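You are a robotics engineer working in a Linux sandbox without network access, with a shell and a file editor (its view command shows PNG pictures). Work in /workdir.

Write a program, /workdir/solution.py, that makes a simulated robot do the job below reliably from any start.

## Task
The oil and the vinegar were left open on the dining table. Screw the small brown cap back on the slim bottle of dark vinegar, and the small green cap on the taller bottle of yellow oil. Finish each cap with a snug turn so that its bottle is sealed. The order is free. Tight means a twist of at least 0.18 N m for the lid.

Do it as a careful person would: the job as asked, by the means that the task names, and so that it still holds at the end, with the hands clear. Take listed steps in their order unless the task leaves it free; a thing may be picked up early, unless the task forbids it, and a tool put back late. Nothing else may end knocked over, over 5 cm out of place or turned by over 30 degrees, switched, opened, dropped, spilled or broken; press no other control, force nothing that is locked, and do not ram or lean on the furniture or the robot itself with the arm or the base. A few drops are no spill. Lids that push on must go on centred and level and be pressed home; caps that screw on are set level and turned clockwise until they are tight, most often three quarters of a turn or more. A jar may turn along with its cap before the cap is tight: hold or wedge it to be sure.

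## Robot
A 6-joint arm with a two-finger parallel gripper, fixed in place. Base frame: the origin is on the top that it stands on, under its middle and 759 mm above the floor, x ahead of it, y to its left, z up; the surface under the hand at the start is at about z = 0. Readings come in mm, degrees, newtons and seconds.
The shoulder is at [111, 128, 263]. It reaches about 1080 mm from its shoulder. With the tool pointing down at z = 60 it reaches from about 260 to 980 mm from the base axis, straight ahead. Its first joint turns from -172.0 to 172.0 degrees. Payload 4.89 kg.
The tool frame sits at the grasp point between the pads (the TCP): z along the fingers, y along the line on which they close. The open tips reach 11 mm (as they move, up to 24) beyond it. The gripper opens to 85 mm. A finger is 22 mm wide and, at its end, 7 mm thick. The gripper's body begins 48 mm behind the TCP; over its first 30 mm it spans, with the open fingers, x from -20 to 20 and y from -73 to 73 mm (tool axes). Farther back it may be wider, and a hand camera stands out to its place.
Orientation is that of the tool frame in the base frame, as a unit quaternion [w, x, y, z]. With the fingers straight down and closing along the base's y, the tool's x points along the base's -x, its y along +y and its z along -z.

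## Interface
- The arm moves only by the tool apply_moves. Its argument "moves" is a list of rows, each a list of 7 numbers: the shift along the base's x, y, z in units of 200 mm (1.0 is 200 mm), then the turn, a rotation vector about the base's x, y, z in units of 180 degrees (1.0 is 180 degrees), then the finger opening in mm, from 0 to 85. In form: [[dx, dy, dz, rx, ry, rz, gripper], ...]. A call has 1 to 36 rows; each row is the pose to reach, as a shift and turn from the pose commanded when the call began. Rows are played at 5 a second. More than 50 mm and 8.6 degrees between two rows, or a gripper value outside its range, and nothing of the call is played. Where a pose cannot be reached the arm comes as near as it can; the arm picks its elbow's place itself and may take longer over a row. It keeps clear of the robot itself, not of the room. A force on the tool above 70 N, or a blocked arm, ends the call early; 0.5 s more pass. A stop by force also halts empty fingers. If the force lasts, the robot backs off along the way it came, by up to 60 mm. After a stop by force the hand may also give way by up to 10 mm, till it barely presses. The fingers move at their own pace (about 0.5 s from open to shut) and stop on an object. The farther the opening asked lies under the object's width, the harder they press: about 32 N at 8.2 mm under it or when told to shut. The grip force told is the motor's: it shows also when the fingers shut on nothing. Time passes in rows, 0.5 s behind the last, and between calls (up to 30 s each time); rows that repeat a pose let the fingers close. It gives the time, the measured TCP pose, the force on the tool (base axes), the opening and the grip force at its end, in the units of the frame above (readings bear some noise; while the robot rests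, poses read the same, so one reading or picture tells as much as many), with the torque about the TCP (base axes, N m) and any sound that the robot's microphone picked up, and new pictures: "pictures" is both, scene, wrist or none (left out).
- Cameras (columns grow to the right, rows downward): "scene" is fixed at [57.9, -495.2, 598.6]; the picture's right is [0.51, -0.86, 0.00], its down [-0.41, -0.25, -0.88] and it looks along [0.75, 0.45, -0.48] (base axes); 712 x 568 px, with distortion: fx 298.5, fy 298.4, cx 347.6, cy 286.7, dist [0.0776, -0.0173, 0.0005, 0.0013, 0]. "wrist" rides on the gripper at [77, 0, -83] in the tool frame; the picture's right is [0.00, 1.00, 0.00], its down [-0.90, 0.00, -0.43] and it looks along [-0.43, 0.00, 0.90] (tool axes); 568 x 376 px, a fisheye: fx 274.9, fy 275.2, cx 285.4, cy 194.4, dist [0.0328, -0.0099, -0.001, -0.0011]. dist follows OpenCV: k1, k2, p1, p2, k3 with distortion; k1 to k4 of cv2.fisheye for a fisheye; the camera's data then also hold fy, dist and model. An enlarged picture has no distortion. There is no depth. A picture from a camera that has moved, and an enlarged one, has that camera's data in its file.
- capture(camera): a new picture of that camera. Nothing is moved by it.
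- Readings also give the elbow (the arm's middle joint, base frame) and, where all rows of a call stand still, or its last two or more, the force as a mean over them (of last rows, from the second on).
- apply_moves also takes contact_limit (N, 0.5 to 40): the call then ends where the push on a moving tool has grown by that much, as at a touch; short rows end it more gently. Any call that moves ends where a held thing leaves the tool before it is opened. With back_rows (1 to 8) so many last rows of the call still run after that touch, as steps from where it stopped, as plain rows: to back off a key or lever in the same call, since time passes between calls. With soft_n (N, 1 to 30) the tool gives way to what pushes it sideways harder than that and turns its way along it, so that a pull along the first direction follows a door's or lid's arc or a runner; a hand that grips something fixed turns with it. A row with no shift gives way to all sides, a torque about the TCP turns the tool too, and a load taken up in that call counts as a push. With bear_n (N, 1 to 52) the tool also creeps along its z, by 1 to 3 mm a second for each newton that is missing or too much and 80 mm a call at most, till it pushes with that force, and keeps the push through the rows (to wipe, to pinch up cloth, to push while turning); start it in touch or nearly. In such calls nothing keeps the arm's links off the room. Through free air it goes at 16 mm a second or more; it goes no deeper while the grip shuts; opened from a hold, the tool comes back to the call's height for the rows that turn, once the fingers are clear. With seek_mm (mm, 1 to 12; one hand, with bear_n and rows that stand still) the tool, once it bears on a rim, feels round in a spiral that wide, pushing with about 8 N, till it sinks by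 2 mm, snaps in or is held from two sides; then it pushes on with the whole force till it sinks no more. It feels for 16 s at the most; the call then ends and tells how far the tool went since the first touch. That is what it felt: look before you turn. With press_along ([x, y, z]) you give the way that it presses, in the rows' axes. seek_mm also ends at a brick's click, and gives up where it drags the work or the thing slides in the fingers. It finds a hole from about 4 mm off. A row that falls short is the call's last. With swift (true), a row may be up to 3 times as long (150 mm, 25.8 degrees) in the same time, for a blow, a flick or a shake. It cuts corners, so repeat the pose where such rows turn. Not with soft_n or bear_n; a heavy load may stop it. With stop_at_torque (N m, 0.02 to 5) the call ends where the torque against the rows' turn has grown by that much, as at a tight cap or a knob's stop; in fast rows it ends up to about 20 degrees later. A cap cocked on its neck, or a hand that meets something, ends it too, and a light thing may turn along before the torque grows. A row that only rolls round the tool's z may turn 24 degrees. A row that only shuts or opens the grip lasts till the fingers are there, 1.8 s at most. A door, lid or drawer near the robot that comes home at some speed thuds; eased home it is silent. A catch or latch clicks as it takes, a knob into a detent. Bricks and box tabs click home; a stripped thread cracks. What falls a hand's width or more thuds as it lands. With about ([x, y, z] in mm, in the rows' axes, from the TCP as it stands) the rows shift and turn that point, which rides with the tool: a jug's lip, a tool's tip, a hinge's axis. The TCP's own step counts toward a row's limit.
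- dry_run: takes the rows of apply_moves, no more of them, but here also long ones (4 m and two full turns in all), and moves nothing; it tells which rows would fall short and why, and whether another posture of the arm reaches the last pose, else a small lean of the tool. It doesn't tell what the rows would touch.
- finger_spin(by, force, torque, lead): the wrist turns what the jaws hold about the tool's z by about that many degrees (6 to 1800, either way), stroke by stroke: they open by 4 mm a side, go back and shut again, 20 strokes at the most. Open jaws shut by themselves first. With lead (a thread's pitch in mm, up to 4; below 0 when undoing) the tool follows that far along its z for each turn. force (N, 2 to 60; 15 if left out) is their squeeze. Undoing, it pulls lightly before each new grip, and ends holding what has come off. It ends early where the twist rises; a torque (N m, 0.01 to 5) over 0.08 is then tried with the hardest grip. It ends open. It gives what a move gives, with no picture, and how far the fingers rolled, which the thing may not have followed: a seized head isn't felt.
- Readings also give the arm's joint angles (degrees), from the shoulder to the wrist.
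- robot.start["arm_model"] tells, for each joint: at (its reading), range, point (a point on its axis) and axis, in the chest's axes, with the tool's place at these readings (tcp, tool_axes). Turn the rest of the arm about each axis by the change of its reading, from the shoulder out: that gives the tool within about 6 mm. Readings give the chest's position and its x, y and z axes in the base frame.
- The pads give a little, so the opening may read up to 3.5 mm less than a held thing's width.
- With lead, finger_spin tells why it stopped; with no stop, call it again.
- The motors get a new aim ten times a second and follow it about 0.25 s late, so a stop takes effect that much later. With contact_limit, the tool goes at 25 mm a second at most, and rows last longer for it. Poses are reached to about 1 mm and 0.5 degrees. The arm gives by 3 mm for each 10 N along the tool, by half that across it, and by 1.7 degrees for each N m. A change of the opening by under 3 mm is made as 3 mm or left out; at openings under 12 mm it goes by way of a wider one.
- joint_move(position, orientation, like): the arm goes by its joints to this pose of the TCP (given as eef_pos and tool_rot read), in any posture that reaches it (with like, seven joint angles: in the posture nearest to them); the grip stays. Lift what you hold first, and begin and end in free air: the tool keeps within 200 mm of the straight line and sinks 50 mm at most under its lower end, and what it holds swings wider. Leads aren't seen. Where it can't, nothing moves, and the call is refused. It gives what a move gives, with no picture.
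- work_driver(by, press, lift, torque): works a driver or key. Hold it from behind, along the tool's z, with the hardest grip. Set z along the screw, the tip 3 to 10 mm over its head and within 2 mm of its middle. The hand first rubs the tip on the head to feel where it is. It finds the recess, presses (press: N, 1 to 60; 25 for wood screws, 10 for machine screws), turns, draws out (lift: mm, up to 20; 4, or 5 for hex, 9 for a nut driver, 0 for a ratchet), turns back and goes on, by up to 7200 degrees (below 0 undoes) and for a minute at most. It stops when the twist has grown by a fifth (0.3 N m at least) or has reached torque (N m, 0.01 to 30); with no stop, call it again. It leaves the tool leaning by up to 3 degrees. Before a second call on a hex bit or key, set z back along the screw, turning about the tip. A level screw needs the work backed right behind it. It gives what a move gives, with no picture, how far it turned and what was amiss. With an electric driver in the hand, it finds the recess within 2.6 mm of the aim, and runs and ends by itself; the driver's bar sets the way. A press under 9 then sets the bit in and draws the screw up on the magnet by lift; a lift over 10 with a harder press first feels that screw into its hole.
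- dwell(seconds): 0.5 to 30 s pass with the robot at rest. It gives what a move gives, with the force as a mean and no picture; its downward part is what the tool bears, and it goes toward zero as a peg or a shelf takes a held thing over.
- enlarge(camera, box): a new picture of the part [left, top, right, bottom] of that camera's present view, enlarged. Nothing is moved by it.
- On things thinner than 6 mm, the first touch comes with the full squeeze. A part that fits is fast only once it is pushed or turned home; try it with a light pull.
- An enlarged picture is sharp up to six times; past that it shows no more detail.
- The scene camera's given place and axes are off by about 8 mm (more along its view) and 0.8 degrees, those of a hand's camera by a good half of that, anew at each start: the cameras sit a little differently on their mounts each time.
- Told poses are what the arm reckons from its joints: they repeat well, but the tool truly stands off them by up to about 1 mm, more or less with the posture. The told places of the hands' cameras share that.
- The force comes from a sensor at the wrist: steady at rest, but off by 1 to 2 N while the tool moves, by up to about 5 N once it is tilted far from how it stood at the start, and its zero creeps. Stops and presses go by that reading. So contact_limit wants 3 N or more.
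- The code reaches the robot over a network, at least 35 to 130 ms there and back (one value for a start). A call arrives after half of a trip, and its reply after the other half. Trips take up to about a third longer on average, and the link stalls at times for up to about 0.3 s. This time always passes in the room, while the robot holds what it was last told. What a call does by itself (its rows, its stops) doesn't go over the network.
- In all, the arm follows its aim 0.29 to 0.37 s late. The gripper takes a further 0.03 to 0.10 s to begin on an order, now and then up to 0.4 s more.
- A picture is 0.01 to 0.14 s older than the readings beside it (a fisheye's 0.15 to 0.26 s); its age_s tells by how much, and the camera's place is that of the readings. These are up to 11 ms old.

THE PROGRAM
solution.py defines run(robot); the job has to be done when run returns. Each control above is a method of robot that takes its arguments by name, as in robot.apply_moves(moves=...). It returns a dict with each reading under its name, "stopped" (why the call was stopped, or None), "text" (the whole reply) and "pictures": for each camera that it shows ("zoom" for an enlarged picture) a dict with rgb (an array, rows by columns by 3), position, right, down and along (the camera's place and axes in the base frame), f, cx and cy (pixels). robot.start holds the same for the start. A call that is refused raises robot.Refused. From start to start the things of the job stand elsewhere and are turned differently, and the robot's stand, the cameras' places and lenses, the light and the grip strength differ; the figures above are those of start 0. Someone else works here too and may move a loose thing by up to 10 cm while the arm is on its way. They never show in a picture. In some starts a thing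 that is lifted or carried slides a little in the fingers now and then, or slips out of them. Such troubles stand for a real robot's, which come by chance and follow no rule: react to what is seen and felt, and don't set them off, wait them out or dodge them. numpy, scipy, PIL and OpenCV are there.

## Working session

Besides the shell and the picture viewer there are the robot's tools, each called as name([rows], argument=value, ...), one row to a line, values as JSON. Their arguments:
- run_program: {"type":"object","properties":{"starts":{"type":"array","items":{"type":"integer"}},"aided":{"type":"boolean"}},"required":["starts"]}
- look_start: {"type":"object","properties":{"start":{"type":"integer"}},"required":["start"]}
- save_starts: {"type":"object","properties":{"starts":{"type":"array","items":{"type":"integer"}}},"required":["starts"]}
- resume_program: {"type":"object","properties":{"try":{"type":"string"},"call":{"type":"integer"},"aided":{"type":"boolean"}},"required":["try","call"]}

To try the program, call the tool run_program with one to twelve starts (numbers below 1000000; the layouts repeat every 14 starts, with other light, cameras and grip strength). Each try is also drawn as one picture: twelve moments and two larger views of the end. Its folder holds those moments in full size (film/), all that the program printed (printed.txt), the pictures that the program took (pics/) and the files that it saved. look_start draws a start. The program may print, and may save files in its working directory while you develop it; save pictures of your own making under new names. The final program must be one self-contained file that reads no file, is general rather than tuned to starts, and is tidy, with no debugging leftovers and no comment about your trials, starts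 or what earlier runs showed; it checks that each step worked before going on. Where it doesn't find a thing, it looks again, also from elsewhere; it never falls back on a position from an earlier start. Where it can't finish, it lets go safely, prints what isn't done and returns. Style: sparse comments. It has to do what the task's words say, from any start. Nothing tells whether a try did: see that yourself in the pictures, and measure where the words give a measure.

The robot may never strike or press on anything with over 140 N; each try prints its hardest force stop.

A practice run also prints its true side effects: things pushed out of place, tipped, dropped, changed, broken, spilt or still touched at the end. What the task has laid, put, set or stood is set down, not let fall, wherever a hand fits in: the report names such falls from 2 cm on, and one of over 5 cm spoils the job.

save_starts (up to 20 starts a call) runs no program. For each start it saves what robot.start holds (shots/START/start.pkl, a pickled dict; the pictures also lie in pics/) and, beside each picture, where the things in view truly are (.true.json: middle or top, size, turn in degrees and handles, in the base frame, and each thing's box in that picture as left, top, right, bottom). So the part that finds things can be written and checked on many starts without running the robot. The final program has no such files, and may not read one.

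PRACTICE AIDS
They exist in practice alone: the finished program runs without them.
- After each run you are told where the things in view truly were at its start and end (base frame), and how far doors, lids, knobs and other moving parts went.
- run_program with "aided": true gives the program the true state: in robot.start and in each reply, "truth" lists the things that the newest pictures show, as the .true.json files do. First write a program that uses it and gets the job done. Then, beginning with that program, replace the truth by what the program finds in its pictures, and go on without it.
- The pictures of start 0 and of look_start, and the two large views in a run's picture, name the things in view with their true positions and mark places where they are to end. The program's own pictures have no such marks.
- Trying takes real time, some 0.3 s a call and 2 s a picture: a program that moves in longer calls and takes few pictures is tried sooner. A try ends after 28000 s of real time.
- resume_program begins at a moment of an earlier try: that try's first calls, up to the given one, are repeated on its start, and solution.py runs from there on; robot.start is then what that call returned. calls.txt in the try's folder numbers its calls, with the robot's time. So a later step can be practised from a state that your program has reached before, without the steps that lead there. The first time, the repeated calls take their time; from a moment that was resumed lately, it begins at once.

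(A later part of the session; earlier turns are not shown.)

```bash
cd /workdir; cat > lib0.py <<'E'
import numpy as np, cv2, pickle
from scipy.spatial.transform import Rotation as Rot
def rq(q): return Rot.from_quat([q[1],q[2],q[3],q[0]])
def down(yaw):  # tool x (camera side) points along yaw
    c,s=np.cos(np.radians(yaw)),np.sin(np.radians(yaw))
    return Rot.from_matrix(np.array([[c,s,0],[s,-c,0],[0,0,-1]]).T)
class Arm:
    def __init__(s,robot):
        s.r=robot; s.last=robot.start; s.g=85
    @property
    def p(s): return np.array(s.last['eef_pos'],float)
    @property
    def R(s): return rq(s.last['tool_rot'])
    def rows(s,p,R,g,step=45,ang=8):
        d=np.array(p,float)-s.p; w=(R*s.R.inv()).as_rotvec(degrees=True)
        n=max(1,int(np.ceil(max(np.linalg.norm(d)/step,np.linalg.norm(w)/ang))))
        return [[*(d*k/n/200),*(w*k/n/180),g] for k in range(1,n+1)]
    def go(s,p,R=None,g=None,step=45,ang=8,**kw):
        R=s.R if R is None else R
        s.g=s.g if g is None else g
        rows=s.rows(p,R,s.g,step,ang)
        while len(rows)>34:
            s.last=s.r.apply_moves(moves=[[float(v) for v in r] for r in rows[:30]])
            rows=s.rows(p,R,s.g,step,ang)
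        rows+= [rows[-1]]
        s.last=s.r.apply_moves(moves=[[float(v) for v in r] for r in rows],**kw)
        return s.last
E
cat > solution.py <<'E'
import sys; sys.path.insert(0,'/workdir')
from lib0 import *
def run(robot):
    a=Arm(robot)
    print(robot.start['truth'])
    T={t['name']:np.array(t['centre']) for t in robot.start['truth']}
    print(robot.dry_run(moves=[[0.5,-3,-1,0,0,0,85],[0.52,-2.95,-1.0,0,0,0,85],[0.52,-2.95,-0.9,0,0,0,85]]))
    r=a.go([380,-380,420],down(135),pictures='both')
    print(r['text']); print(r.keys()); print(r['truth'])
    r=a.go([330,-330,150],down(135),pictures='wrist')
    print(r['text']); print(r['truth'])
    r=a.go([380,-380,420],down(135))
    r=a.go([520,-518,330],down(135),pictures='wrist')
    print(r['text']); print(r['truth'])
    r=a.go([520,-518,270],down(135),pictures='wrist')
    print(r['text']); print(r['truth'])
    r=robot.enlarge(camera='wrist',box=[220,150,350,280]); print(r['text']); print({k:v for k,v in r['pictures']['zoom'].items() if k!='rgb'})
    r=a.go([520,-518,330],down(135))
    r=a.go([620,-600,320],down(135),pictures='wrist')
    print(r['text']); print(r['truth'])
    r=robot.enlarge(camera='wrist',box=[200,80,370,250]); print(r['text'])
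E
```

```text
(no output)
```

run_program(starts=[0], aided=true)

```text
start 0: the program ran to its end; ended at 14 s after 10 calls; force stops 0; side effects: none; picture: runs/002_start0/film.png
truly, at the start (base frame, mm): condiment bottle middle [520.0, -518.0, 117.0], turned -106.0 degrees; vegetable oil bottle middle [662.0, -642.0, 137.0], turned 160.0 degrees
truly, at the end (base frame, mm): condiment bottle middle [520.0, -518.0, 117.0], turned -106.0 degrees; vegetable oil bottle middle [662.0, -642.0, 137.0], turned 160.0 degrees; lid middle [467.0, -636.0, 9.0], turned 135.0 degrees; monday evening lid middle [843.0, -353.0, 19.0], turned to -0.0 degrees (shut 0.0, open 85.0)
truly, parts that move: sunday evening lid turns from 0 (shut) to 85 (open) degrees: -0 at the start, -0 to -0 on the way, -0 at the end; saturday evening lid turns from 0 (shut) to 85 (open) degrees: -0 at the start, -0 to -0 on the way, -0 at the end; friday evening lid turns from 0 (shut) to 85 (open) degrees: -0 at the start, -0 to -0 on the way, -0 at the end; thursday evening lid turns from 0 (shut) to 85 (open) degrees: -0 at the start, -0 to -0 on the way, -0 at the end; wednesday evening lid turns from 0 (shut) to 85 (open) degrees: -0 at the start, -0 to -0 on the way, -0 at the end; tuesday evening lid turns from 0 (shut) to 85 (open) degrees: -0 at the start, -0 to -0 on the way, -0 at the end; monday evening lid turns from 0 (shut) to 85 (open) degrees: -0 at the start, -0 to -0 on the way, -0 at the end
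.0]}, {'name': 'saturday evening lid', 'centre': [730.0, -240.0, 19.0], 'handles': [[716.0, -254.0, 19.0]], 'moves': 'turns', 'axis': [-0.71, 0.71, 0.0], 'pivot': [745.0, -226.0, 19.0], 'now': -0.0, 'shut_open': [0.0, 85.0]}, {'name': 'wednesday evening lid', 'centre': [798.0, -308.0, 19.0], 'handles': [[784.0, -322.0, 19.0]], 'moves': 'turns', 'axis': [-0.71, 0.71, 0.0], 'pivot': [812.0, -293.0, 19.0], 'now': -0.0, 'shut_open': [0.0, 85.0]}, {'name': 'sunday evening lid', 'centre': [707.0, -217.0, 19.0], 'handles': [[694.0, -231.0, 19.0]], 'moves': 'turns', 'axis': [-0.71, 0.71, 0.0], 'pivot': [722.0, -203.0, 19.0], 'now': -0.0, 'shut_open': [0.0, 85.0]}, {'name': 'tuesday evening lid', 'centre': [821.0, -331.0, 19.0], 'handles': [[807.0, -344.0, 19.0]], 'moves': 'turns', 'axis': [-0.71, 0.71, 0.0], 'pivot': [835.0, -316.0, 19.0], 'now': -0.0, 'shut_open': [0.0, 85.0]}, {'name': 'monday evening lid', 'centre': [843.0, -353.0, 19.0], 'handles': [[829.0, -367.0, 19.0]], 'moves': 'turns', 'axis': [-0.71, 0.71, 0.0], 'pivot': [858.0, -339.0, 19.0], 'now': -0.0, 'shut_open': [0.0, 85.0]}]
4.17 times; it has an f, cx and cy of its own
{'position': array([ 465.6, -464.2,  353.6]), 'right': array([ 7.072e-01,  7.070e-01, -2.000e-04]), 'down': array([ 0.6405, -0.6405,  0.4238]), 'along': array([ 0.2995, -0.2998, -0.9058]), 'f': 1145.4, 'cx': 285.6, 'cy': 191.7, 'age_s': 0.214}
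clock: 13.6
eef_pos: [619.8, -600.4, 319.6]
tool_rot: [-0.001, 0.384, 0.924, -0.002]
ft_force: [0.6, 0.2, 0.0]
moment: [-0.04, 0.09, 0.01]
width: 85.1
gripper_force: 0.0
joint angles: [-56.3, 48.5, 0.0, 39.1, 87.6, 90.2, -11.3]
elbow: [241.9, -261.1, 545.0]
joints allow a turn about the tool's z of: [180.0, -160.0]
chest position: [-0.2, -0.3, 263.1]
chest axes: [[1.0, 0.0, 0.0], [0.0, 1.0, 0.0], [0.0, 0.0, 1.0]]
[{'name': 'condiment bottle', 'centre': [520.0, -518.0, 117.0], 'size': [66.0, 66.0, 233.0], 'yaw': -106.0, 'tilt': 0, 'foot_top_z': [0.0, 233.0]}, {'name': 'vegetable oil bottle', 'centre': [662.0, -642.0, 137.0], 'size': [80.0, 80.0, 273.0], 'yaw': 160.0, 'tilt': 0, 'foot_top_z': [0.0, 273.0]}, {'name': 'lid', 'centre': [467.0, -636.0, 9.0], 'size': [32.0, 32.0, 18.0], 'yaw': 135.0, 'tilt': 0, 'foot_top_z': [0.0, 18.0]}, {'name': 'monday evening lid', 'centre': [843.0, -353.0, 19.0], 'handles': [[829.0, -367.0, 19.0]], 'moves': 'turns', 'axis': [-0.71, 0.71, 0.0], 'pivot': [858.0, -339.0, 19.0], 'now': -0.0, 'shut_open': [0.0, 85.0]}]
3.06 times; it has an f, cx and cy of its own
```

```bash
cd /workdir; ls -R runs/002_start0; cut -c1-700 runs/002_start0/printed.txt | grep -v -e '^chest' -e elbow | head -50; cat runs/002_start0/calls.txt | cut -c1-200
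cat > tile.py <<'E'
import sys, cv2, numpy as np
def tile(ims,out,cols=3,size=None):
    ims=[cv2.imread(i) if isinstance(i,str) else i for i in ims]
    if size is None: size=(ims[0].shape[1],ims[0].shape[0])
    o=[]
    for im in ims:
        k=min(size[0]/im.shape[1],size[1]/im.shape[0]); im=cv2.resize(im,None,fx=k,fy=k,interpolation=cv2.INTER_AREA if k<1 else cv2.INTER_CUBIC)[:size[1],:size[0]]
        c=np.zeros((size[1],size[0],3),np.uint8); c[:im.shape[0],:im.shape[1]]=im; o.append(c)
    while len(o)%cols: o.append(o[0]*0)
    cv2.imwrite(out,np.vstack([np.hstack(o[i:i+cols]) for i in range(0,len(o),cols)]))
if __name__=='__main__':
    tile(sys.argv[3:],sys.argv[1],int(sys.argv[2]))
E
python3 tile.py v/a.png 3 $(ls runs/002_start0/pics/*.png | grep -v scene)
```

```text
runs/002_start0:
calls.txt
film
film.png
pics
printed.txt
solution.py

runs/002_start0/film:
00_0s.png
01_0s.png
02_3s.png
03_3s.png
04_3s.png
05_3s.png
06_9s.png
07_9s.png
08_9s.png
09_9s.png
10_14s.png
11_14s.png

runs/002_start0/pics:
000_scene.json
000_scene.png
000_wrist.json
000_wrist.png
002_scene.json
002_scene.png
002_wrist.json
002_wrist.png
003_wrist.json
003_wrist.png
005_wrist.json
005_wrist.png
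007_wrist.json
007_wrist.png
008_zoom.json
008_zoom.png
010_wrist.json
010_wrist.png
011_zoom.json
011_zoom.png
[{'name': 'condiment bottle', 'centre': [520.0, -518.0, 117.0], 'size': [66.0, 66.0, 233.0], 'yaw': -106.0, 'tilt': 0, 'foot_top_z': [0.0, 233.0]}, {'name': 'vegetable oil bottle', 'centre': [662.0, -642.0, 137.0], 'size': [80.0, 80.0, 273.0], 'yaw': 160.0, 'tilt': 0, 'foot_top_z': [0.0, 273.0]}]
{'stopped': None, 'text': 'would fall short: row 1, 3 (row 1: joint 3 at its end (1 is at the shoulder); short by 5.0 mm and 0.0 degrees; no clear posture reaches the last pose from here; it does with the tool turned by [-11.0, -11.0, 0.0] degrees about the base axes)', 'would fall short': 'row 1, 3 (row 1: joint 3 at its end (1 is at the shoulder); short by 5.0 mm and 0.0 degrees; no clear posture reaches the last pose from here; it does with the tool turned by [-11.0, -11.0, 0.0] degrees about the base axes)', 'truth': [{'name': 'condiment bottle', 'centre': [520.0, -518.0, 117.0], 'size': [66.0, 66.0, 233.0], 'yaw': -106.0, 'tilt': 0, 'foot_top_z': [0.0, 233.0]}, {'name': 'vegetable oil b
clock: 2.8
eef_pos: [379.6, -380.2, 420.3]
tool_rot: [-0.002, 0.383, 0.924, 0.001]
ft_force: [0.9, -0.1, 0.6]
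moment: [0.01, 0.14, 0.01]
width: 85.1
gripper_force: 0.1
joint angles: [-65.6, -1.6, 0.0, 95.3, 93.5, 90.0, -20.5]
joints allow a turn about the tool's z of: [190.0, -150.0]
[{'name': 'condiment bottle', 'centre': [520.0, -518.0, 117.0], 'size': [66.0, 66.0, 233.0], 'yaw': -106.0, 'tilt': 0, 'foot_top_z': [0.0, 233.0]}, {'name': 'vegetable oil bottle', 'centre': [662.0, -642.0, 137.0], 'size': [80.0, 80.0, 273.0], 'yaw': 160.0, 'tilt': 0, 'foot_top_z': [0.0, 273.0]}, {'name': 'lid', 'centre': [389.0, -346.0, 9.0], 'size': [37.0, 37.0, 18.0], 'yaw': 135.0, 'tilt': 0, 'foot_top_z': [0.0, 18.0]}]
clock: 5.1
eef_pos: [330.1, -329.8, 149.8]
tool_rot: [0.001, 0.384, 0.924, 0.0]
ft_force: [0.3, -1.1, 0.5]
moment: [0.16, 0.05, 0.01]
width: 85.1
gripper_force: 0.0
joint angles: [-69.0, 6.1, 0.0, 132.5, 138.7, 89.9, -23.9]
joints allow a turn about the tool's z of: [200.0, -150.0]
[{'name': 'condiment bottle', 'centre': [520.0, -518.0, 117.0], 'size': [66.0, 66.0, 233.0], 'yaw': -106.0, 'tilt': 0, 'foot_top_z': [0.0, 233.0]}, {'name': 'vegetable oil bottle', 'centre': [662.0, -642.0, 137.0], 'size': [80.0, 80.0, 273.0], 'yaw': 160.0, 'tilt': 0, 'foot_top_z': [0.0, 273.0]}, {'name': 'lid', 'centre': [389.0, -346.0, 9.0], 'size': [37.0, 37.0, 18.0], 'yaw': 135.0, 'tilt': 0, 'foot_top_z': [0.0, 18.0]}, {'name': 'persimmon', 'centre': [376.0, -103.0, 30.0], 'size': [66.0, 63.0, 50.0], 'yaw': -176.0, 'tilt': 4, 'foot_top_z': [3.0, 58.0]}, {'name': 'feijoa', 'centre': [451.0, -83.0, 21.0], 'size': [49.0, 32.0, 33.0], 'yaw': 45.0, 'tilt': 0, 'foot_top_z': [4.0, 37.0]}, {'nam
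clock: 9.3
eef_pos: [520.6, -518.0, 329.4]
tool_rot: [0.0, 0.379, 0.925, -0.002]
ft_force: [0.2, 0.1, 0.2]
moment: [-0.01, 0.02, 0.01]
width: 85.1
gripper_force: 0.1
joint angles: [-59.5, 27.2, 0.0, 73.1, 100.4, 90.2, -14.9]
joints allow a turn about the tool's z of: [190.0, -160.0]
[{'name': 'condiment bottle', 'centre': [520.0, -518.0, 117.0], 'size': [66.0, 66.0, 233.0], 'yaw': -106.0, 'tilt': 0, 'foot_top_z': [0.0, 233.0]}, {'name': 'vegetable oil bottle', 'centre': [662.0, -642.0, 137.0], 'size': [80.0, 80.0, 273.0], 'yaw': 160.0, 'tilt': 0, 'foot_top_z': [0.0, 273.0]}, {'name': 'lid', 'centre': [467.0, -636.0, 9.0], 'size': [32.0, 32.0, 18.0], 'yaw': 135.0, 'tilt': 0, 'foot_top_z': [0.0, 18.0]}, {'name': 'lid', 'centre': [389.0, -346.0, 9.0], 'size': [37.0, 37.0, 18.0], 'yaw': 135.0, 'tilt': 0, 'foot_top_z': [0.0, 18.0]}]
clock: 10.7
eef_pos: [519.3, -518.2, 270.5]
tool_rot: [-0.003, 0.383, 0.924, 0.0]
ft_force: [0.7, -0.8, 0.3]
moment: [0.1, 0.1, 0.01]
width: 85.1
gripper_force: 0.0
joint angles: [-59.6, 29.3, 0.0, 78.7, 107.7, 90.1, -14.5]
joints allow a turn about the tool's z of: [190.0, -160.0]
[{'name': 'condiment bottle', 'centre': [520.0, -518.0, 117.0], 'size': [66.0, 66.0, 233.0], 'yaw': -106.0, 'tilt': 0, 'foot_top_z': [0.0, 233.0]}, {'name': 'vegetable oil bottle', 'centre': [662.0, -642.0, 137.0], 'size': [80.0, 80.0, 273.0], 'yaw': 160.0, 'tilt': 0, 'foot_top_z': [0.0, 273.0]}, {'name': 'lid', 'centre': [467.0, -636.0, 9.0], 'size': [32.0, 32.0, 18.0], 'yaw': 135.0, 'tilt': 0, 'foot_top_z': [0.0, 18.0]}, {'name': 'lid', 'centre': [389.0, -346.0, 9.0], 'size': [37.0, 37.0, 18.0], 'yaw': 135.0, 'tilt': 0, 'foot_top_z': [0.0, 18.0]}, {'name': 'friday evening lid', 'centre': [753.0, -263.0, 19.0], 'handles': [[739.0, -276.0, 19.0]], 'moves': 'turns', 'axis':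 [-0.71, 0.71, 0.0]
4.17 times; it has an f, cx and cy of its own
{'position': array([ 465.6, -464.2,  353.6]), 'right': array([ 7.072e-01,  7.070e-01, -2.000e-04]), 'down': array([ 0.6405, -0.6405,  0.4238]), 'along': array([ 0.2995, -0.2998, -0.9058]), 'f': 1145.4, 'cx': 285.6, 'cy': 191.7, 'age_s': 0.214}
clock: 13.6
eef_pos: [619.8, -600.4, 319.6]
tool_rot: [-0.001, 0.384, 0.924, -0.002]
ft_force: [0.6, 0.2, 0.0]
moment: [-0.04, 0.09, 0.01]
width: 85.1
1 0.1 s dry_run
2 2.8 s apply_moves
3 5.1 s apply_moves
4 7.4 s apply_moves
5 9.3 s apply_moves
6 10.7 s apply_moves
7 10.7 s enlarge
8 12.1 s apply_moves
9 13.6 s apply_moves
10 13.6 s enlarge
```

View /workdir/v/a.png

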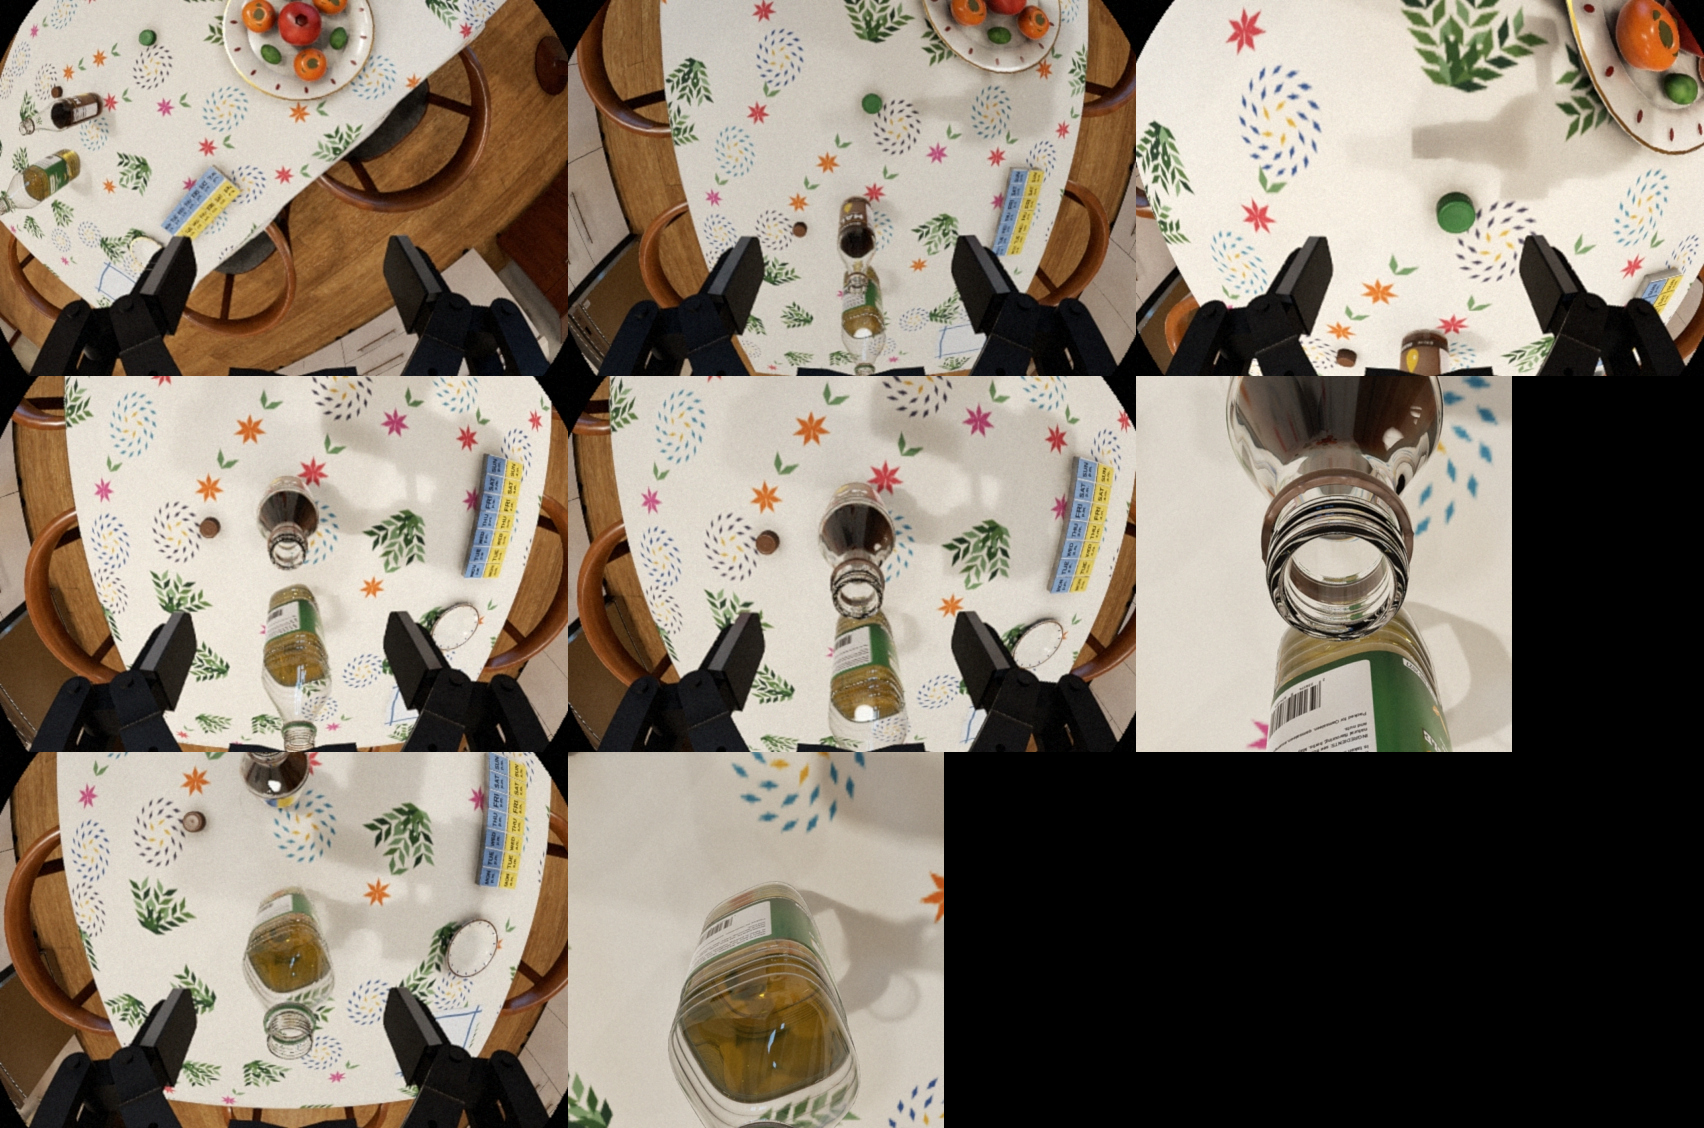

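```bash
cd /workdir; cat >> lib0.py <<'E'
def show(tag,r,full=False):
    R=rq(r['tool_rot']).as_matrix()
    std={'stopped','text','clock','eef_pos','tool_rot','ft_force','moment','width','gripper_force','joint angles','elbow','chest position','chest axes','pictures','truth',"joints allow a turn about the tool's z of"}
    ex={k:v for k,v in r.items() if k not in std}
    print(f"{tag:8s} t={r['clock']:.1f} p={r['eef_pos']} yaw={np.degrees(np.arctan2(R[1,0],R[0,0])):.1f} tilt={np.degrees(np.arccos(-R[2,2])):.1f} F={r['ft_force']} M={r['moment']} w={r['width']} g={r['gripper_force']}", r['stopped'] or '', ex or '')
    if full: print(r['text'])
def tr(r):
    for t in r.get('truth',[]):
        if t['name']=='lid' or 'bottle' in t['name'] or 'cap' in t['name']: print('      ',{k:v for k,v in t.items() if k not in('size',)})
E
cat > solution.py <<'E'
import sys; sys.path.insert(0,'/workdir')
from lib0 import *
def run(robot):
    a=Arm(robot)
    a.go([467,-636,400],down(135),g=60)
    show('over',a.go([467,-636,120],down(135),pictures='wrist'))
    show('low',a.go([467,-636,40],down(135),pictures='wrist'))
    show('touch',a.go([467,-636,10],down(135),g=45,step=4,contact_limit=5))
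    z=a.p[2]
    show('up',a.go([467,-636,z+4],down(135),g=45))
    show('grip',a.go(a.p,g=0,pictures='wrist'))
    show('lift',a.go([467,-636,300],down(135),pictures='wrist'))
    robot.enlarge(camera='wrist',box=[215,190,355,330])
    show('over',a.go([520,-518,275],down(135),pictures='wrist'))
    robot.enlarge(camera='wrist',box=[215,190,355,330])
    show('touch',a.go([520,-518,235],down(135),step=4,contact_limit=4,pictures='wrist'),True); tr(a.last)
    robot.enlarge(camera='wrist',box=[215,190,355,330])
    a.last=robot.apply_moves(moves=[[0,0,0,0,0,0,0]]*5,bear_n=10); show('bear',a.last,True)
    for k in range(8):
        a.last=robot.apply_moves(moves=[[0,0,0,0,0,-8*i/180,0] for i in (1,2,2,2)],bear_n=15,stop_at_torque=0.25); show('turn',a.last)
    tr(robot.capture(camera='wrist'))
    robot.enlarge(camera='wrist',box=[215,190,355,330])
E
```

```text
(no output)
```

run_program(starts=[0], aided=true)

```text
start 0: the program ran to its end; ended at 32 s after 23 calls; force stops 0; side effects: vinegar bottle/cap is still touched; picture: runs/003_start0/film.png
truly, at the start (base frame, mm): condiment bottle middle [520.0, -518.0, 117.0], turned -106.0 degrees; vegetable oil bottle middle [662.0, -642.0, 137.0], turned 160.0 degrees
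truly, at the end (base frame, mm): condiment bottle middle [520.0, -518.0, 117.0], turned -107.0 degrees; vegetable oil bottle middle [662.0, -642.0, 137.0], turned 160.0 degrees; lid middle [520.0, -518.0, 229.0], turned 8.0 degrees; lid middle [389.0, -346.0, 9.0], turned 135.0 degrees; friday evening lid middle [753.0, -263.0, 19.0], turned to -0.0 degrees (shut 0.0, open 85.0); thursday evening lid middle [775.0, -285.0, 19.0], turned to -0.0 degrees (shut 0.0, open 85.0); saturday evening lid middle [730.0, -240.0, 19.0], turned to -0.0 degrees (shut 0.0, open 85.0); wednesday evening lid middle [798.0, -308.0, 19.0], turned to -0.0 degrees (shut 0.0, open 85.0); sunday evening lid middle [707.0, -217.0, 19.0], turned to -0.0 degrees (shut 0.0, open 85.0); tuesday evening lid middle [821.0, -331.0, 19.0], turned to -0.0 degrees (shut 0.0, open 85.0); monday evening lid middle [843.0, -353.0, 19.0], turned to -0.0 degrees (shut 0.0, open 85.0); weekly pill box middle [792.0, -269.0, 9.0], turned 135.0 degrees
truly, parts that move: friday evening lid turns from 0 (shut) to 85 (open) degrees: -0 at the start, -0 to -0 on the way, -0 at the end; thursday evening lid turns from 0 (shut) to 85 (open) degrees: -0 at the start, -0 to -0 on the way, -0 at the end; saturday evening lid turns from 0 (shut) to 85 (open) degrees: -0 at the start, -0 to -0 on the way, -0 at the end; wednesday evening lid turns from 0 (shut) to 85 (open) degrees: -0 at the start, -0 to -0 on the way, -0 at the end; sunday evening lid turns from 0 (shut) to 85 (open) degrees: -0 at the start, -0 to -0 on the way, -0 at the end; tuesday evening lid turns from 0 (shut) to 85 (open) degrees: -0 at the start, -0 to -0 on the way, -0 at the end; monday evening lid turns from 0 (shut) to 85 (open) degrees: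 -0 at the start, -0 to -0 on the way, -0 at the end
': 'lid', 'centre': [520.0, -518.0, 242.0], 'yaw': 135.0, 'tilt': 0, 'foot_top_z': [233.0, 251.0]}
       {'name': 'lid', 'centre': [389.0, -346.0, 9.0], 'yaw': 135.0, 'tilt': 0, 'foot_top_z': [0.0, 18.0]}
bear     t=19.4 p=[520.2, -518.6, 247.9] yaw=135.0 tilt=0.1 F=[-0.9, 1.1, 11.3] M=[0.18, 0.13, 0.01] w=31.1 g=31.4  {'mean force': [-0.13, 0.0, 4.21]}
clock: 19.4
eef_pos: [520.2, -518.6, 247.9]
tool_rot: [-0.001, 0.383, 0.924, 0.0]
ft_force: [-0.9, 1.1, 11.3]
mean force: [-0.13, 0.0, 4.21]
moment: [0.18, 0.13, 0.01]
width: 31.1
gripper_force: 31.4
joint angles: [-59.5, 30.3, 0.0, 80.6, 110.9, 90.0, -14.6]
elbow: [174.9, -180.9, 629.7]
joints allow a turn about the tool's z of: [190.0, -160.0]
chest position: [-0.2, -0.3, 263.1]
chest axes: [[1.0, 0.0, 0.0002], [0.0, 1.0, -0.0002], [-0.0002, 0.0002, 1.0]]
turn     t=20.9 p=[519.9, -518.5, 247.8] yaw=119.3 tilt=0.2 F=[-1.5, 2.1, 15.0] M=[0.21, 0.2, 0.04] w=31.1 g=31.8  {'mean force': [-1.36, 2.05, 14.99]}
turn     t=22.4 p=[519.8, -518.2, 247.6] yaw=103.2 tilt=0.2 F=[-1.0, 1.8, 14.6] M=[0.17, 0.08, 0.03] w=31.1 g=31.6  {'mean force': [-0.89, 1.67, 14.37]}
turn     t=23.9 p=[520.2, -518.7, 247.5] yaw=87.2 tilt=0.3 F=[-1.1, 2.4, 15.9] M=[0.19, 0.16, 0.03] w=31.1 g=31.6  {'mean force': [-1.21, 2.22, 15.47]}
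turn     t=25.4 p=[520.2, -518.6, 247.6] yaw=71.4 tilt=0.4 F=[-0.8, 1.7, 14.8] M=[0.3, 0.22, 0.0] w=31.1 g=31.7  {'mean force': [-0.87, 1.9, 14.87]}
turn     t=26.9 p=[520.2, -518.5, 247.4] yaw=55.0 tilt=0.3 F=[-0.3, 2.2, 14.4] M=[0.16, 0.24, 0.04] w=31.1 g=31.6  {'mean force': [-0.46, 1.83, 14.54]}
turn     t=28.4 p=[520.2, -518.2, 247.2] yaw=39.5 tilt=0.3 F=[-1.1, 2.1, 15.0] M=[0.15, 0.09, 0.03] w=31.1 g=31.6  {'mean force': [-1.18, 1.94, 14.46]}
turn     t=29.9 p=[520.5, -518.0, 246.6] yaw=23.3 tilt=0.2 F=[-1.2, 1.2, 12.9] M=[0.13, 0.02, 0.04] w=31.1 g=32.0  {'mean force': [-1.14, 1.54, 14.05]}
turn     t=31.4 p=[520.4, -517.9, 246.4] yaw=7.3 tilt=0.3 F=[-1.4, 0.7, 14.5] M=[0.23, 0.05, 0.04] w=31.1 g=31.6  {'mean force': [-1.33, 0.95, 14.67]}
       {'name': 'condiment bottle', 'centre': [520.0, -518.0, 117.0], 'yaw': -107.0, 'tilt': 0, 'foot_top_z': [0.0, 233.0]}
       {'name': 'vegetable oil bottle', 'centre': [662.0, -642.0, 137.0], 'yaw': 160.0, 'tilt': 0, 'foot_top_z': [0.0, 273.0]}
       {'name': 'lid', 'centre': [520.0, -518.0, 229.0], 'yaw': 8.0, 'tilt': 0, 'foot_top_z': [220.0, 238.0]}
       {'name': 'lid', 'centre': [389.0, -346.0, 9.0], 'yaw': 135.0, 'tilt': 0, 'foot_top_z': [0.0, 18.0]}
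```

```bash
cd /workdir; head -24 runs/003_start0/printed.txt | cut -c1-250; cat runs/003_start0/calls.txt | tr '\n' ';'; python3 tile.py v/a.png 3 $(ls runs/003_start0/pics/*.png | grep -v 000_)
```

```text
over     t=6.0 p=[466.7, -636.2, 119.8] yaw=135.0 tilt=0.1 F=[0.9, -0.6, 0.6] M=[0.09, 0.13, 0.0] w=60.5 g=0.1  
low      t=7.3 p=[467.9, -636.1, 40.2] yaw=135.0 tilt=0.1 F=[0.0, -0.7, 0.0] M=[0.11, 0.0, 0.01] w=60.5 g=0.2  
touch    t=9.3 p=[466.5, -635.8, 22.4] yaw=135.0 tilt=0.1 F=[0.6, -0.5, 1.7] M=[0.09, 0.08, 0.0] w=45.1 g=0.2 stopped in row 7: the force on the tool changed by as much as was asked; the commanded pose now lies on the row's line, as far along as the 
up       t=10.4 p=[467.0, -636.8, 26.4] yaw=135.0 tilt=0.1 F=[0.4, -1.2, -0.3] M=[0.18, 0.06, 0.01] w=45.1 g=0.0  
grip     t=11.7 p=[467.0, -636.8, 26.4] yaw=135.0 tilt=0.1 F=[0.1, -1.3, -0.3] M=[0.2, 0.02, 0.0] w=31.1 g=31.5  {'mean force': [0.33, -1.25, -0.13]}
lift     t=14.0 p=[467.1, -635.6, 300.1] yaw=135.0 tilt=0.1 F=[0.3, 0.0, -0.7] M=[-0.01, 0.04, 0.0] w=31.1 g=32.1  
over     t=15.6 p=[520.0, -517.8, 274.5] yaw=135.1 tilt=0.1 F=[0.2, -0.6, -0.1] M=[0.1, 0.03, 0.02] w=31.1 g=32.3  
touch    t=17.6 p=[520.2, -518.2, 259.5] yaw=135.0 tilt=0.1 F=[0.7, -0.4, 1.4] M=[0.08, 0.08, 0.01] w=31.1 g=31.5 stopped in row 6: the force on the tool changed by as much as was asked; the commanded pose now lies on the row's line, as far along as 
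clock: 17.6
eef_pos: [520.2, -518.2, 259.5]
tool_rot: [-0.001, 0.383, 0.924, 0.0]
ft_force: [0.7, -0.4, 1.4]
moment: [0.08, 0.08, 0.01]
width: 31.1
gripper_force: 31.5
joint angles: [-59.5, 29.7, 0.0, 79.7, 109.3, 90.0, -14.6]
elbow: [173.1, -177.9, 632.1]
joints allow a turn about the tool's z of: [190.0, -160.0]
chest position: [-0.2, -0.3, 263.1]
chest axes: [[1.0, 0.0, 0.0], [0.0, 1.0, 0.0], [0.0, 0.0, 1.0]]
stopped in row 6: the force on the tool changed by as much as was asked; the commanded pose now lies on the row's line, as far along as the tool got
       {'name': 'condiment bottle', 'centre': [520.0, -518.0, 117.0], 'yaw': -106.0, 'tilt': 0, 'foot_top_z': [0.0, 233.0]}
       {'name': 'vegetable oil bottle', 'centre': [662.0, -642.0, 137.0], 'yaw': 160.0, 'tilt': 0, 'foot_top_z': [0.0, 273.0]}
       {'name': 'lid', 'centre': [520.0, -518.0, 242.0], 'yaw': 135.0, 'tilt': 0, 'foot_top_z': [233.0, 251.0]}
1 3.7 s apply_moves;2 6.0 s apply_moves;3 7.3 s apply_moves;4 9.3 s apply_moves;5 10.4 s apply_moves;6 11.7 s apply_moves;7 14.0 s apply_moves;8 14.1 s enlarge;9 15.6 s apply_moves;10 15.7 s enlarge;11 17.6 s apply_moves;12 17.6 s enlarge;13 19.4 s apply_moves;14 20.9 s apply_moves;15 22.4 s apply_moves;16 23.9 s apply_moves;17 25.4 s apply_moves;18 26.9 s apply_moves;19 28.4 s apply_moves;20 29.9 s apply_moves;21 31.4 s apply_moves;22 31.5 s capture;23 31.5 s enlarge;
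```

View /workdir/v/a.png

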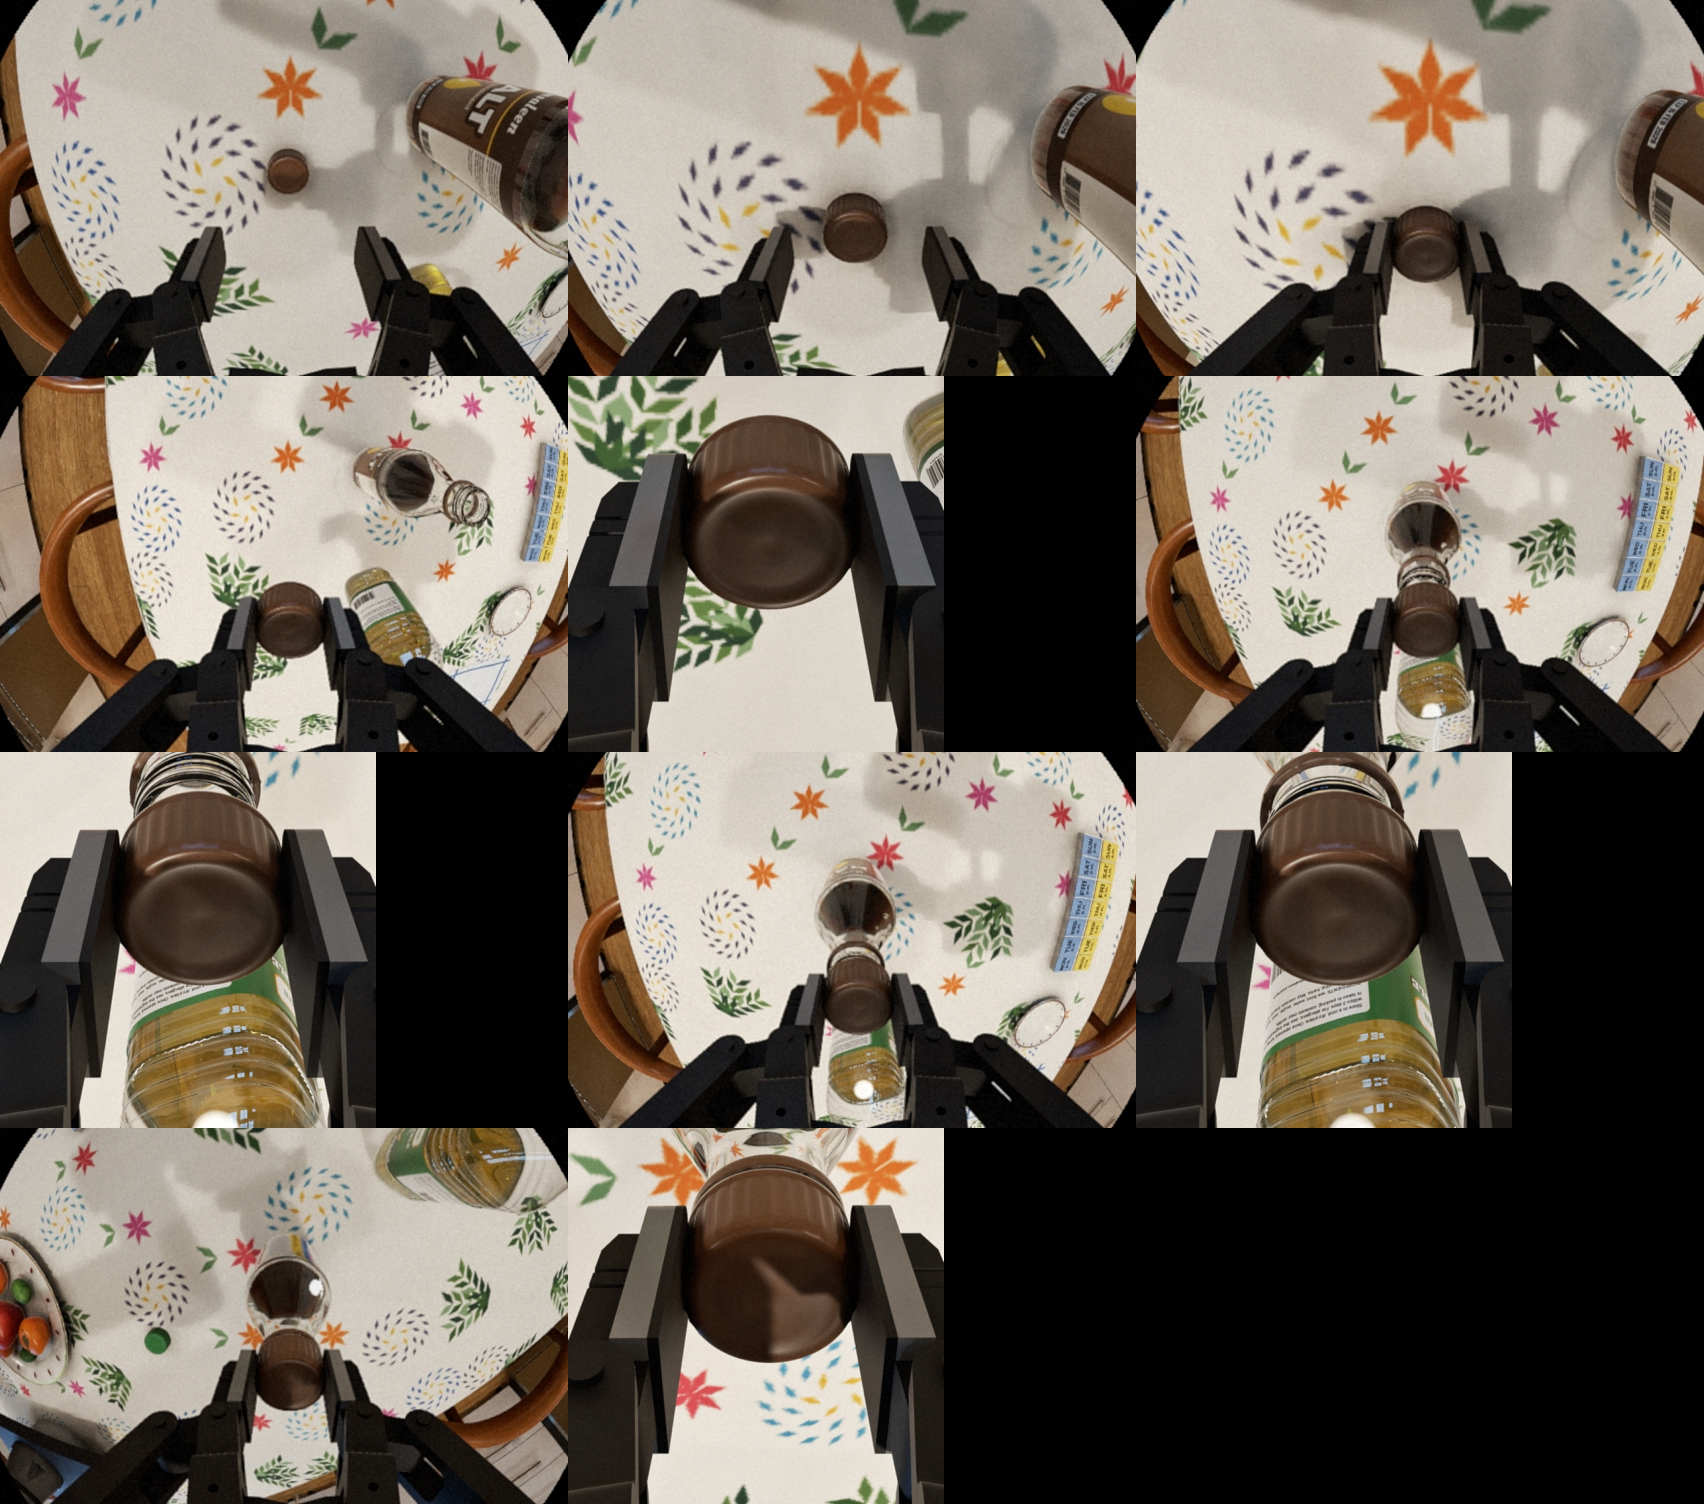

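```bash
cd /workdir; cat > solution.py <<'E'
import sys; sys.path.insert(0,'/workdir')
from lib0 import *
def run(robot):
    a=Arm(robot)
    def mv(tag,rows,**kw):
        a.last=robot.apply_moves(moves=rows,**kw); show(tag,a.last); return a.last
    mv('open',[[0,0,0,0,0,0,45]]*2)
    mv('back',[[0,0,0,0,0,20*i/180,45] for i in range(1,13)])
    mv('shut',[[0,0,0,0,0,0,0]]*2)
    for k in range(20):
        r=mv('turn',[[0,0,0,0,0,-(4 if k>5 else 8)*i/180,0] for i in (1,2,3,3,3)],bear_n=25,stop_at_torque=0.25)
        if r['moment'][2]>0.3: break
    tr(robot.capture(camera='wrist'))
    robot.enlarge(camera='wrist',box=[215,190,355,330])
    mv('open',[[0,0,0,0,0,0,55]]*2)
    mv('up',[[0,0,0.2,0,0,0,55]]*2)
    tr(robot.capture(camera='wrist'))
E
```

```text
(no output)
```

resume_program(try="003_start0", call=21, aided=true)

```text
start 0: the program ran to its end; ended at 57 s after 17 calls; force stops 0; side effects: none; picture: runs/004_start0/film.png
truly, at the start (base frame, mm): condiment bottle middle [520.0, -518.0, 117.0], turned -106.0 degrees; vegetable oil bottle middle [662.0, -642.0, 137.0], turned 160.0 degrees
truly, at the end (base frame, mm): condiment bottle middle [521.0, -520.0, 117.0], turned -141.0 degrees; vegetable oil bottle middle [662.0, -642.0, 137.0], turned 160.0 degrees; lid middle [521.0, -520.0, 228.0], turned -170.0 degrees; lid middle [389.0, -346.0, 9.0], turned 135.0 degrees; friday evening lid middle [753.0, -263.0, 19.0], turned to -0.0 degrees (shut 0.0, open 85.0); thursday evening lid middle [775.0, -285.0, 19.0], turned to -0.0 degrees (shut 0.0, open 85.0); saturday evening lid middle [730.0, -240.0, 19.0], turned to -0.0 degrees (shut 0.0, open 85.0); wednesday evening lid middle [798.0, -308.0,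 19.0], turned to -0.0 degrees (shut 0.0, open 85.0); sunday evening lid middle [707.0, -217.0, 19.0], turned to -0.0 degrees (shut 0.0, open 85.0); tuesday evening lid middle [821.0, -331.0, 19.0], turned to -0.0 degrees (shut 0.0, open 85.0); monday evening lid middle [843.0, -353.0, 19.0], turned to -0.0 degrees (shut 0.0, open 85.0)
truly, parts that move: friday evening lid turns from 0 (shut) to 85 (open) degrees: -0 at the start, -0 to -0 on the way, -0 at the end; thursday evening lid turns from 0 (shut) to 85 (open) degrees: -0 at the start, -0 to -0 on the way, -0 at the end; saturday evening lid turns from 0 (shut) to 85 (open) degrees: -0 at the start, -0 to -0 on the way, -0 at the end; wednesday evening lid turns from 0 (shut) to 85 (open) degrees: -0 at the start, -0 to -0 on the way, -0 at the end; sunday evening lid turns from 0 (shut) to 85 (open) degrees: -0 at the start, -0 to -0 on the way, -0 at the end; tuesday evening lid turns from 0 (shut) to 85 (open) degrees: -0 at the start, -0 to -0 on the way, -0 at the end; monday evening lid turns from 0 (shut) to 85 (open) degrees: -0 at the start, -0 to -0 on the way, -0 at the end; thursday morning lid turns from 0 (shut) to 85 (open) degrees: -0 at the start, -0 to -0 on the way, -0 at the end
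8] M=[0.44, 0.26, 0.0] w=31.1 g=32.1  {'mean force': [-2.49, 3.14, 23.55]}
turn     t=41.2 p=[520.5, -518.3, 239.0] yaw=-160.9 tilt=0.3 F=[-2.7, 3.5, 24.7] M=[0.54, 0.27, 0.03] w=31.1 g=31.8  {'mean force': [-2.53, 3.45, 24.64]}
turn     t=42.9 p=[520.3, -518.4, 238.7] yaw=175.0 tilt=0.1 F=[-2.6, 2.5, 23.6] M=[0.36, 0.1, 0.01] w=31.1 g=32.0  {'mean force': [-2.44, 2.94, 24.32]}
turn     t=44.6 p=[520.1, -518.2, 238.3] yaw=151.4 tilt=0.6 F=[-1.8, 2.6, 25.1] M=[0.26, 0.17, 0.02] w=31.1 g=32.3  {'mean force': [-2.09, 2.38, 25.22]}
turn     t=46.3 p=[520.9, -518.9, 238.2] yaw=127.4 tilt=0.3 F=[-2.2, 2.5, 25.9] M=[0.2, 0.07, 0.06] w=31.1 g=31.7  {'mean force': [-1.92, 2.38, 24.84]}
turn     t=48.0 p=[522.5, -519.7, 237.8] yaw=103.4 tilt=0.7 F=[2.9, -2.4, 25.2] M=[0.1, -0.14, 0.06] w=31.1 g=32.0  {'mean force': [3.12, -2.29, 24.93]}
turn     t=49.7 p=[520.4, -520.6, 238.0] yaw=91.5 tilt=0.6 F=[-2.6, -1.5, 25.3] M=[0.08, 0.06, 0.08] w=31.1 g=31.5  {'mean force': [-2.06, -2.39, 24.49]}
turn     t=52.2 p=[520.7, -519.6, 237.7] yaw=79.7 tilt=0.6 F=[0.1, -0.9, 25.9] M=[0.23, 0.1, 0.3] w=31.1 g=32.1  {'mean force': [0.32, -1.07, 25.38]}
turn     t=54.0 p=[520.6, -520.0, 237.5] yaw=67.8 tilt=0.7 F=[0.3, -1.5, 25.7] M=[0.13, 0.09, 0.36] w=31.1 g=32.0  {'mean force': [0.15, -1.72, 25.61]}
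       {'name': 'condiment bottle', 'centre': [521.0, -520.0, 117.0], 'yaw': -141.0, 'tilt': 0, 'foot_top_z': [0.0, 233.0]}
       {'name': 'vegetable oil bottle', 'centre': [662.0, -642.0, 137.0], 'yaw': 160.0, 'tilt': 0, 'foot_top_z': [0.0, 273.0]}
       {'name': 'lid', 'centre': [521.0, -520.0, 227.0], 'yaw': -170.0, 'tilt': 0, 'foot_top_z': [218.0, 237.0]}
       {'name': 'lid', 'centre': [389.0, -346.0, 9.0], 'yaw': 135.0, 'tilt': 0, 'foot_top_z': [0.0, 18.0]}
open     t=55.9 p=[520.6, -519.9, 237.5] yaw=67.8 tilt=0.6 F=[0.2, -1.1, 0.8] M=[0.16, 0.01, 0.0] w=55.2 g=0.1  {'mean force': [0.04, -1.08, 0.9]}
up       t=57.0 p=[519.7, -518.0, 265.6] yaw=67.2 tilt=0.1 F=[-0.3, -0.8, 0.5] M=[0.13, -0.03, 0.01] w=55.2 g=0.1  
       {'name': 'condiment bottle', 'centre': [521.0, -520.0, 117.0], 'yaw': -141.0, 'tilt': 0, 'foot_top_z': [0.0, 233.0]}
       {'name': 'vegetable oil bottle', 'centre': [662.0, -642.0, 137.0], 'yaw': 160.0, 'tilt': 0, 'foot_top_z': [0.0, 273.0]}
       {'name': 'lid', 'centre': [521.0, -520.0, 228.0], 'yaw': -170.0, 'tilt': 0, 'foot_top_z': [219.0, 237.0]}
       {'name': 'lid', 'centre': [389.0, -346.0, 9.0], 'yaw': 135.0, 'tilt': 0, 'foot_top_z': [0.0, 18.0]}
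```

```bash
cd /workdir; head -7 runs/004_start0/printed.txt | cut -c1-250;  python3 tile.py v/a.png 3 $(ls runs/004_start0/pics/*.png | tail -3)
```

```text
open     t=33.1 p=[520.4, -517.8, 246.6] yaw=7.3 tilt=0.2 F=[0.1, -1.0, 0.0] M=[0.15, 0.03, 0.01] w=45.1 g=0.1  {'mean force': [0.08, -1.03, 0.29]}
back     t=36.2 p=[520.5, -518.0, 239.5] yaw=-112.7 tilt=0.1 F=[-0.1, -1.5, 1.2] M=[0.23, 0.0, 0.0] w=45.1 g=0.0  
shut     t=37.8 p=[520.3, -518.1, 239.6] yaw=-112.7 tilt=0.3 F=[-0.6, -1.0, 1.1] M=[0.17, 0.01, 0.0] w=31.1 g=32.4  {'mean force': [-0.57, -1.22, 1.19]}
turn     t=39.5 p=[520.6, -518.5, 239.4] yaw=-136.8 tilt=0.3 F=[-2.4, 3.1, 23.8] M=[0.44, 0.26, 0.0] w=31.1 g=32.1  {'mean force': [-2.49, 3.14, 23.55]}
turn     t=41.2 p=[520.5, -518.3, 239.0] yaw=-160.9 tilt=0.3 F=[-2.7, 3.5, 24.7] M=[0.54, 0.27, 0.03] w=31.1 g=31.8  {'mean force': [-2.53, 3.45, 24.64]}
turn     t=42.9 p=[520.3, -518.4, 238.7] yaw=175.0 tilt=0.1 F=[-2.6, 2.5, 23.6] M=[0.36, 0.1, 0.01] w=31.1 g=32.0  {'mean force': [-2.44, 2.94, 24.32]}
turn     t=44.6 p=[520.1, -518.2, 238.3] yaw=151.4 tilt=0.6 F=[-1.8, 2.6, 25.1] M=[0.26, 0.17, 0.02] w=31.1 g=32.3  {'mean force': [-2.09, 2.38, 25.22]}
```

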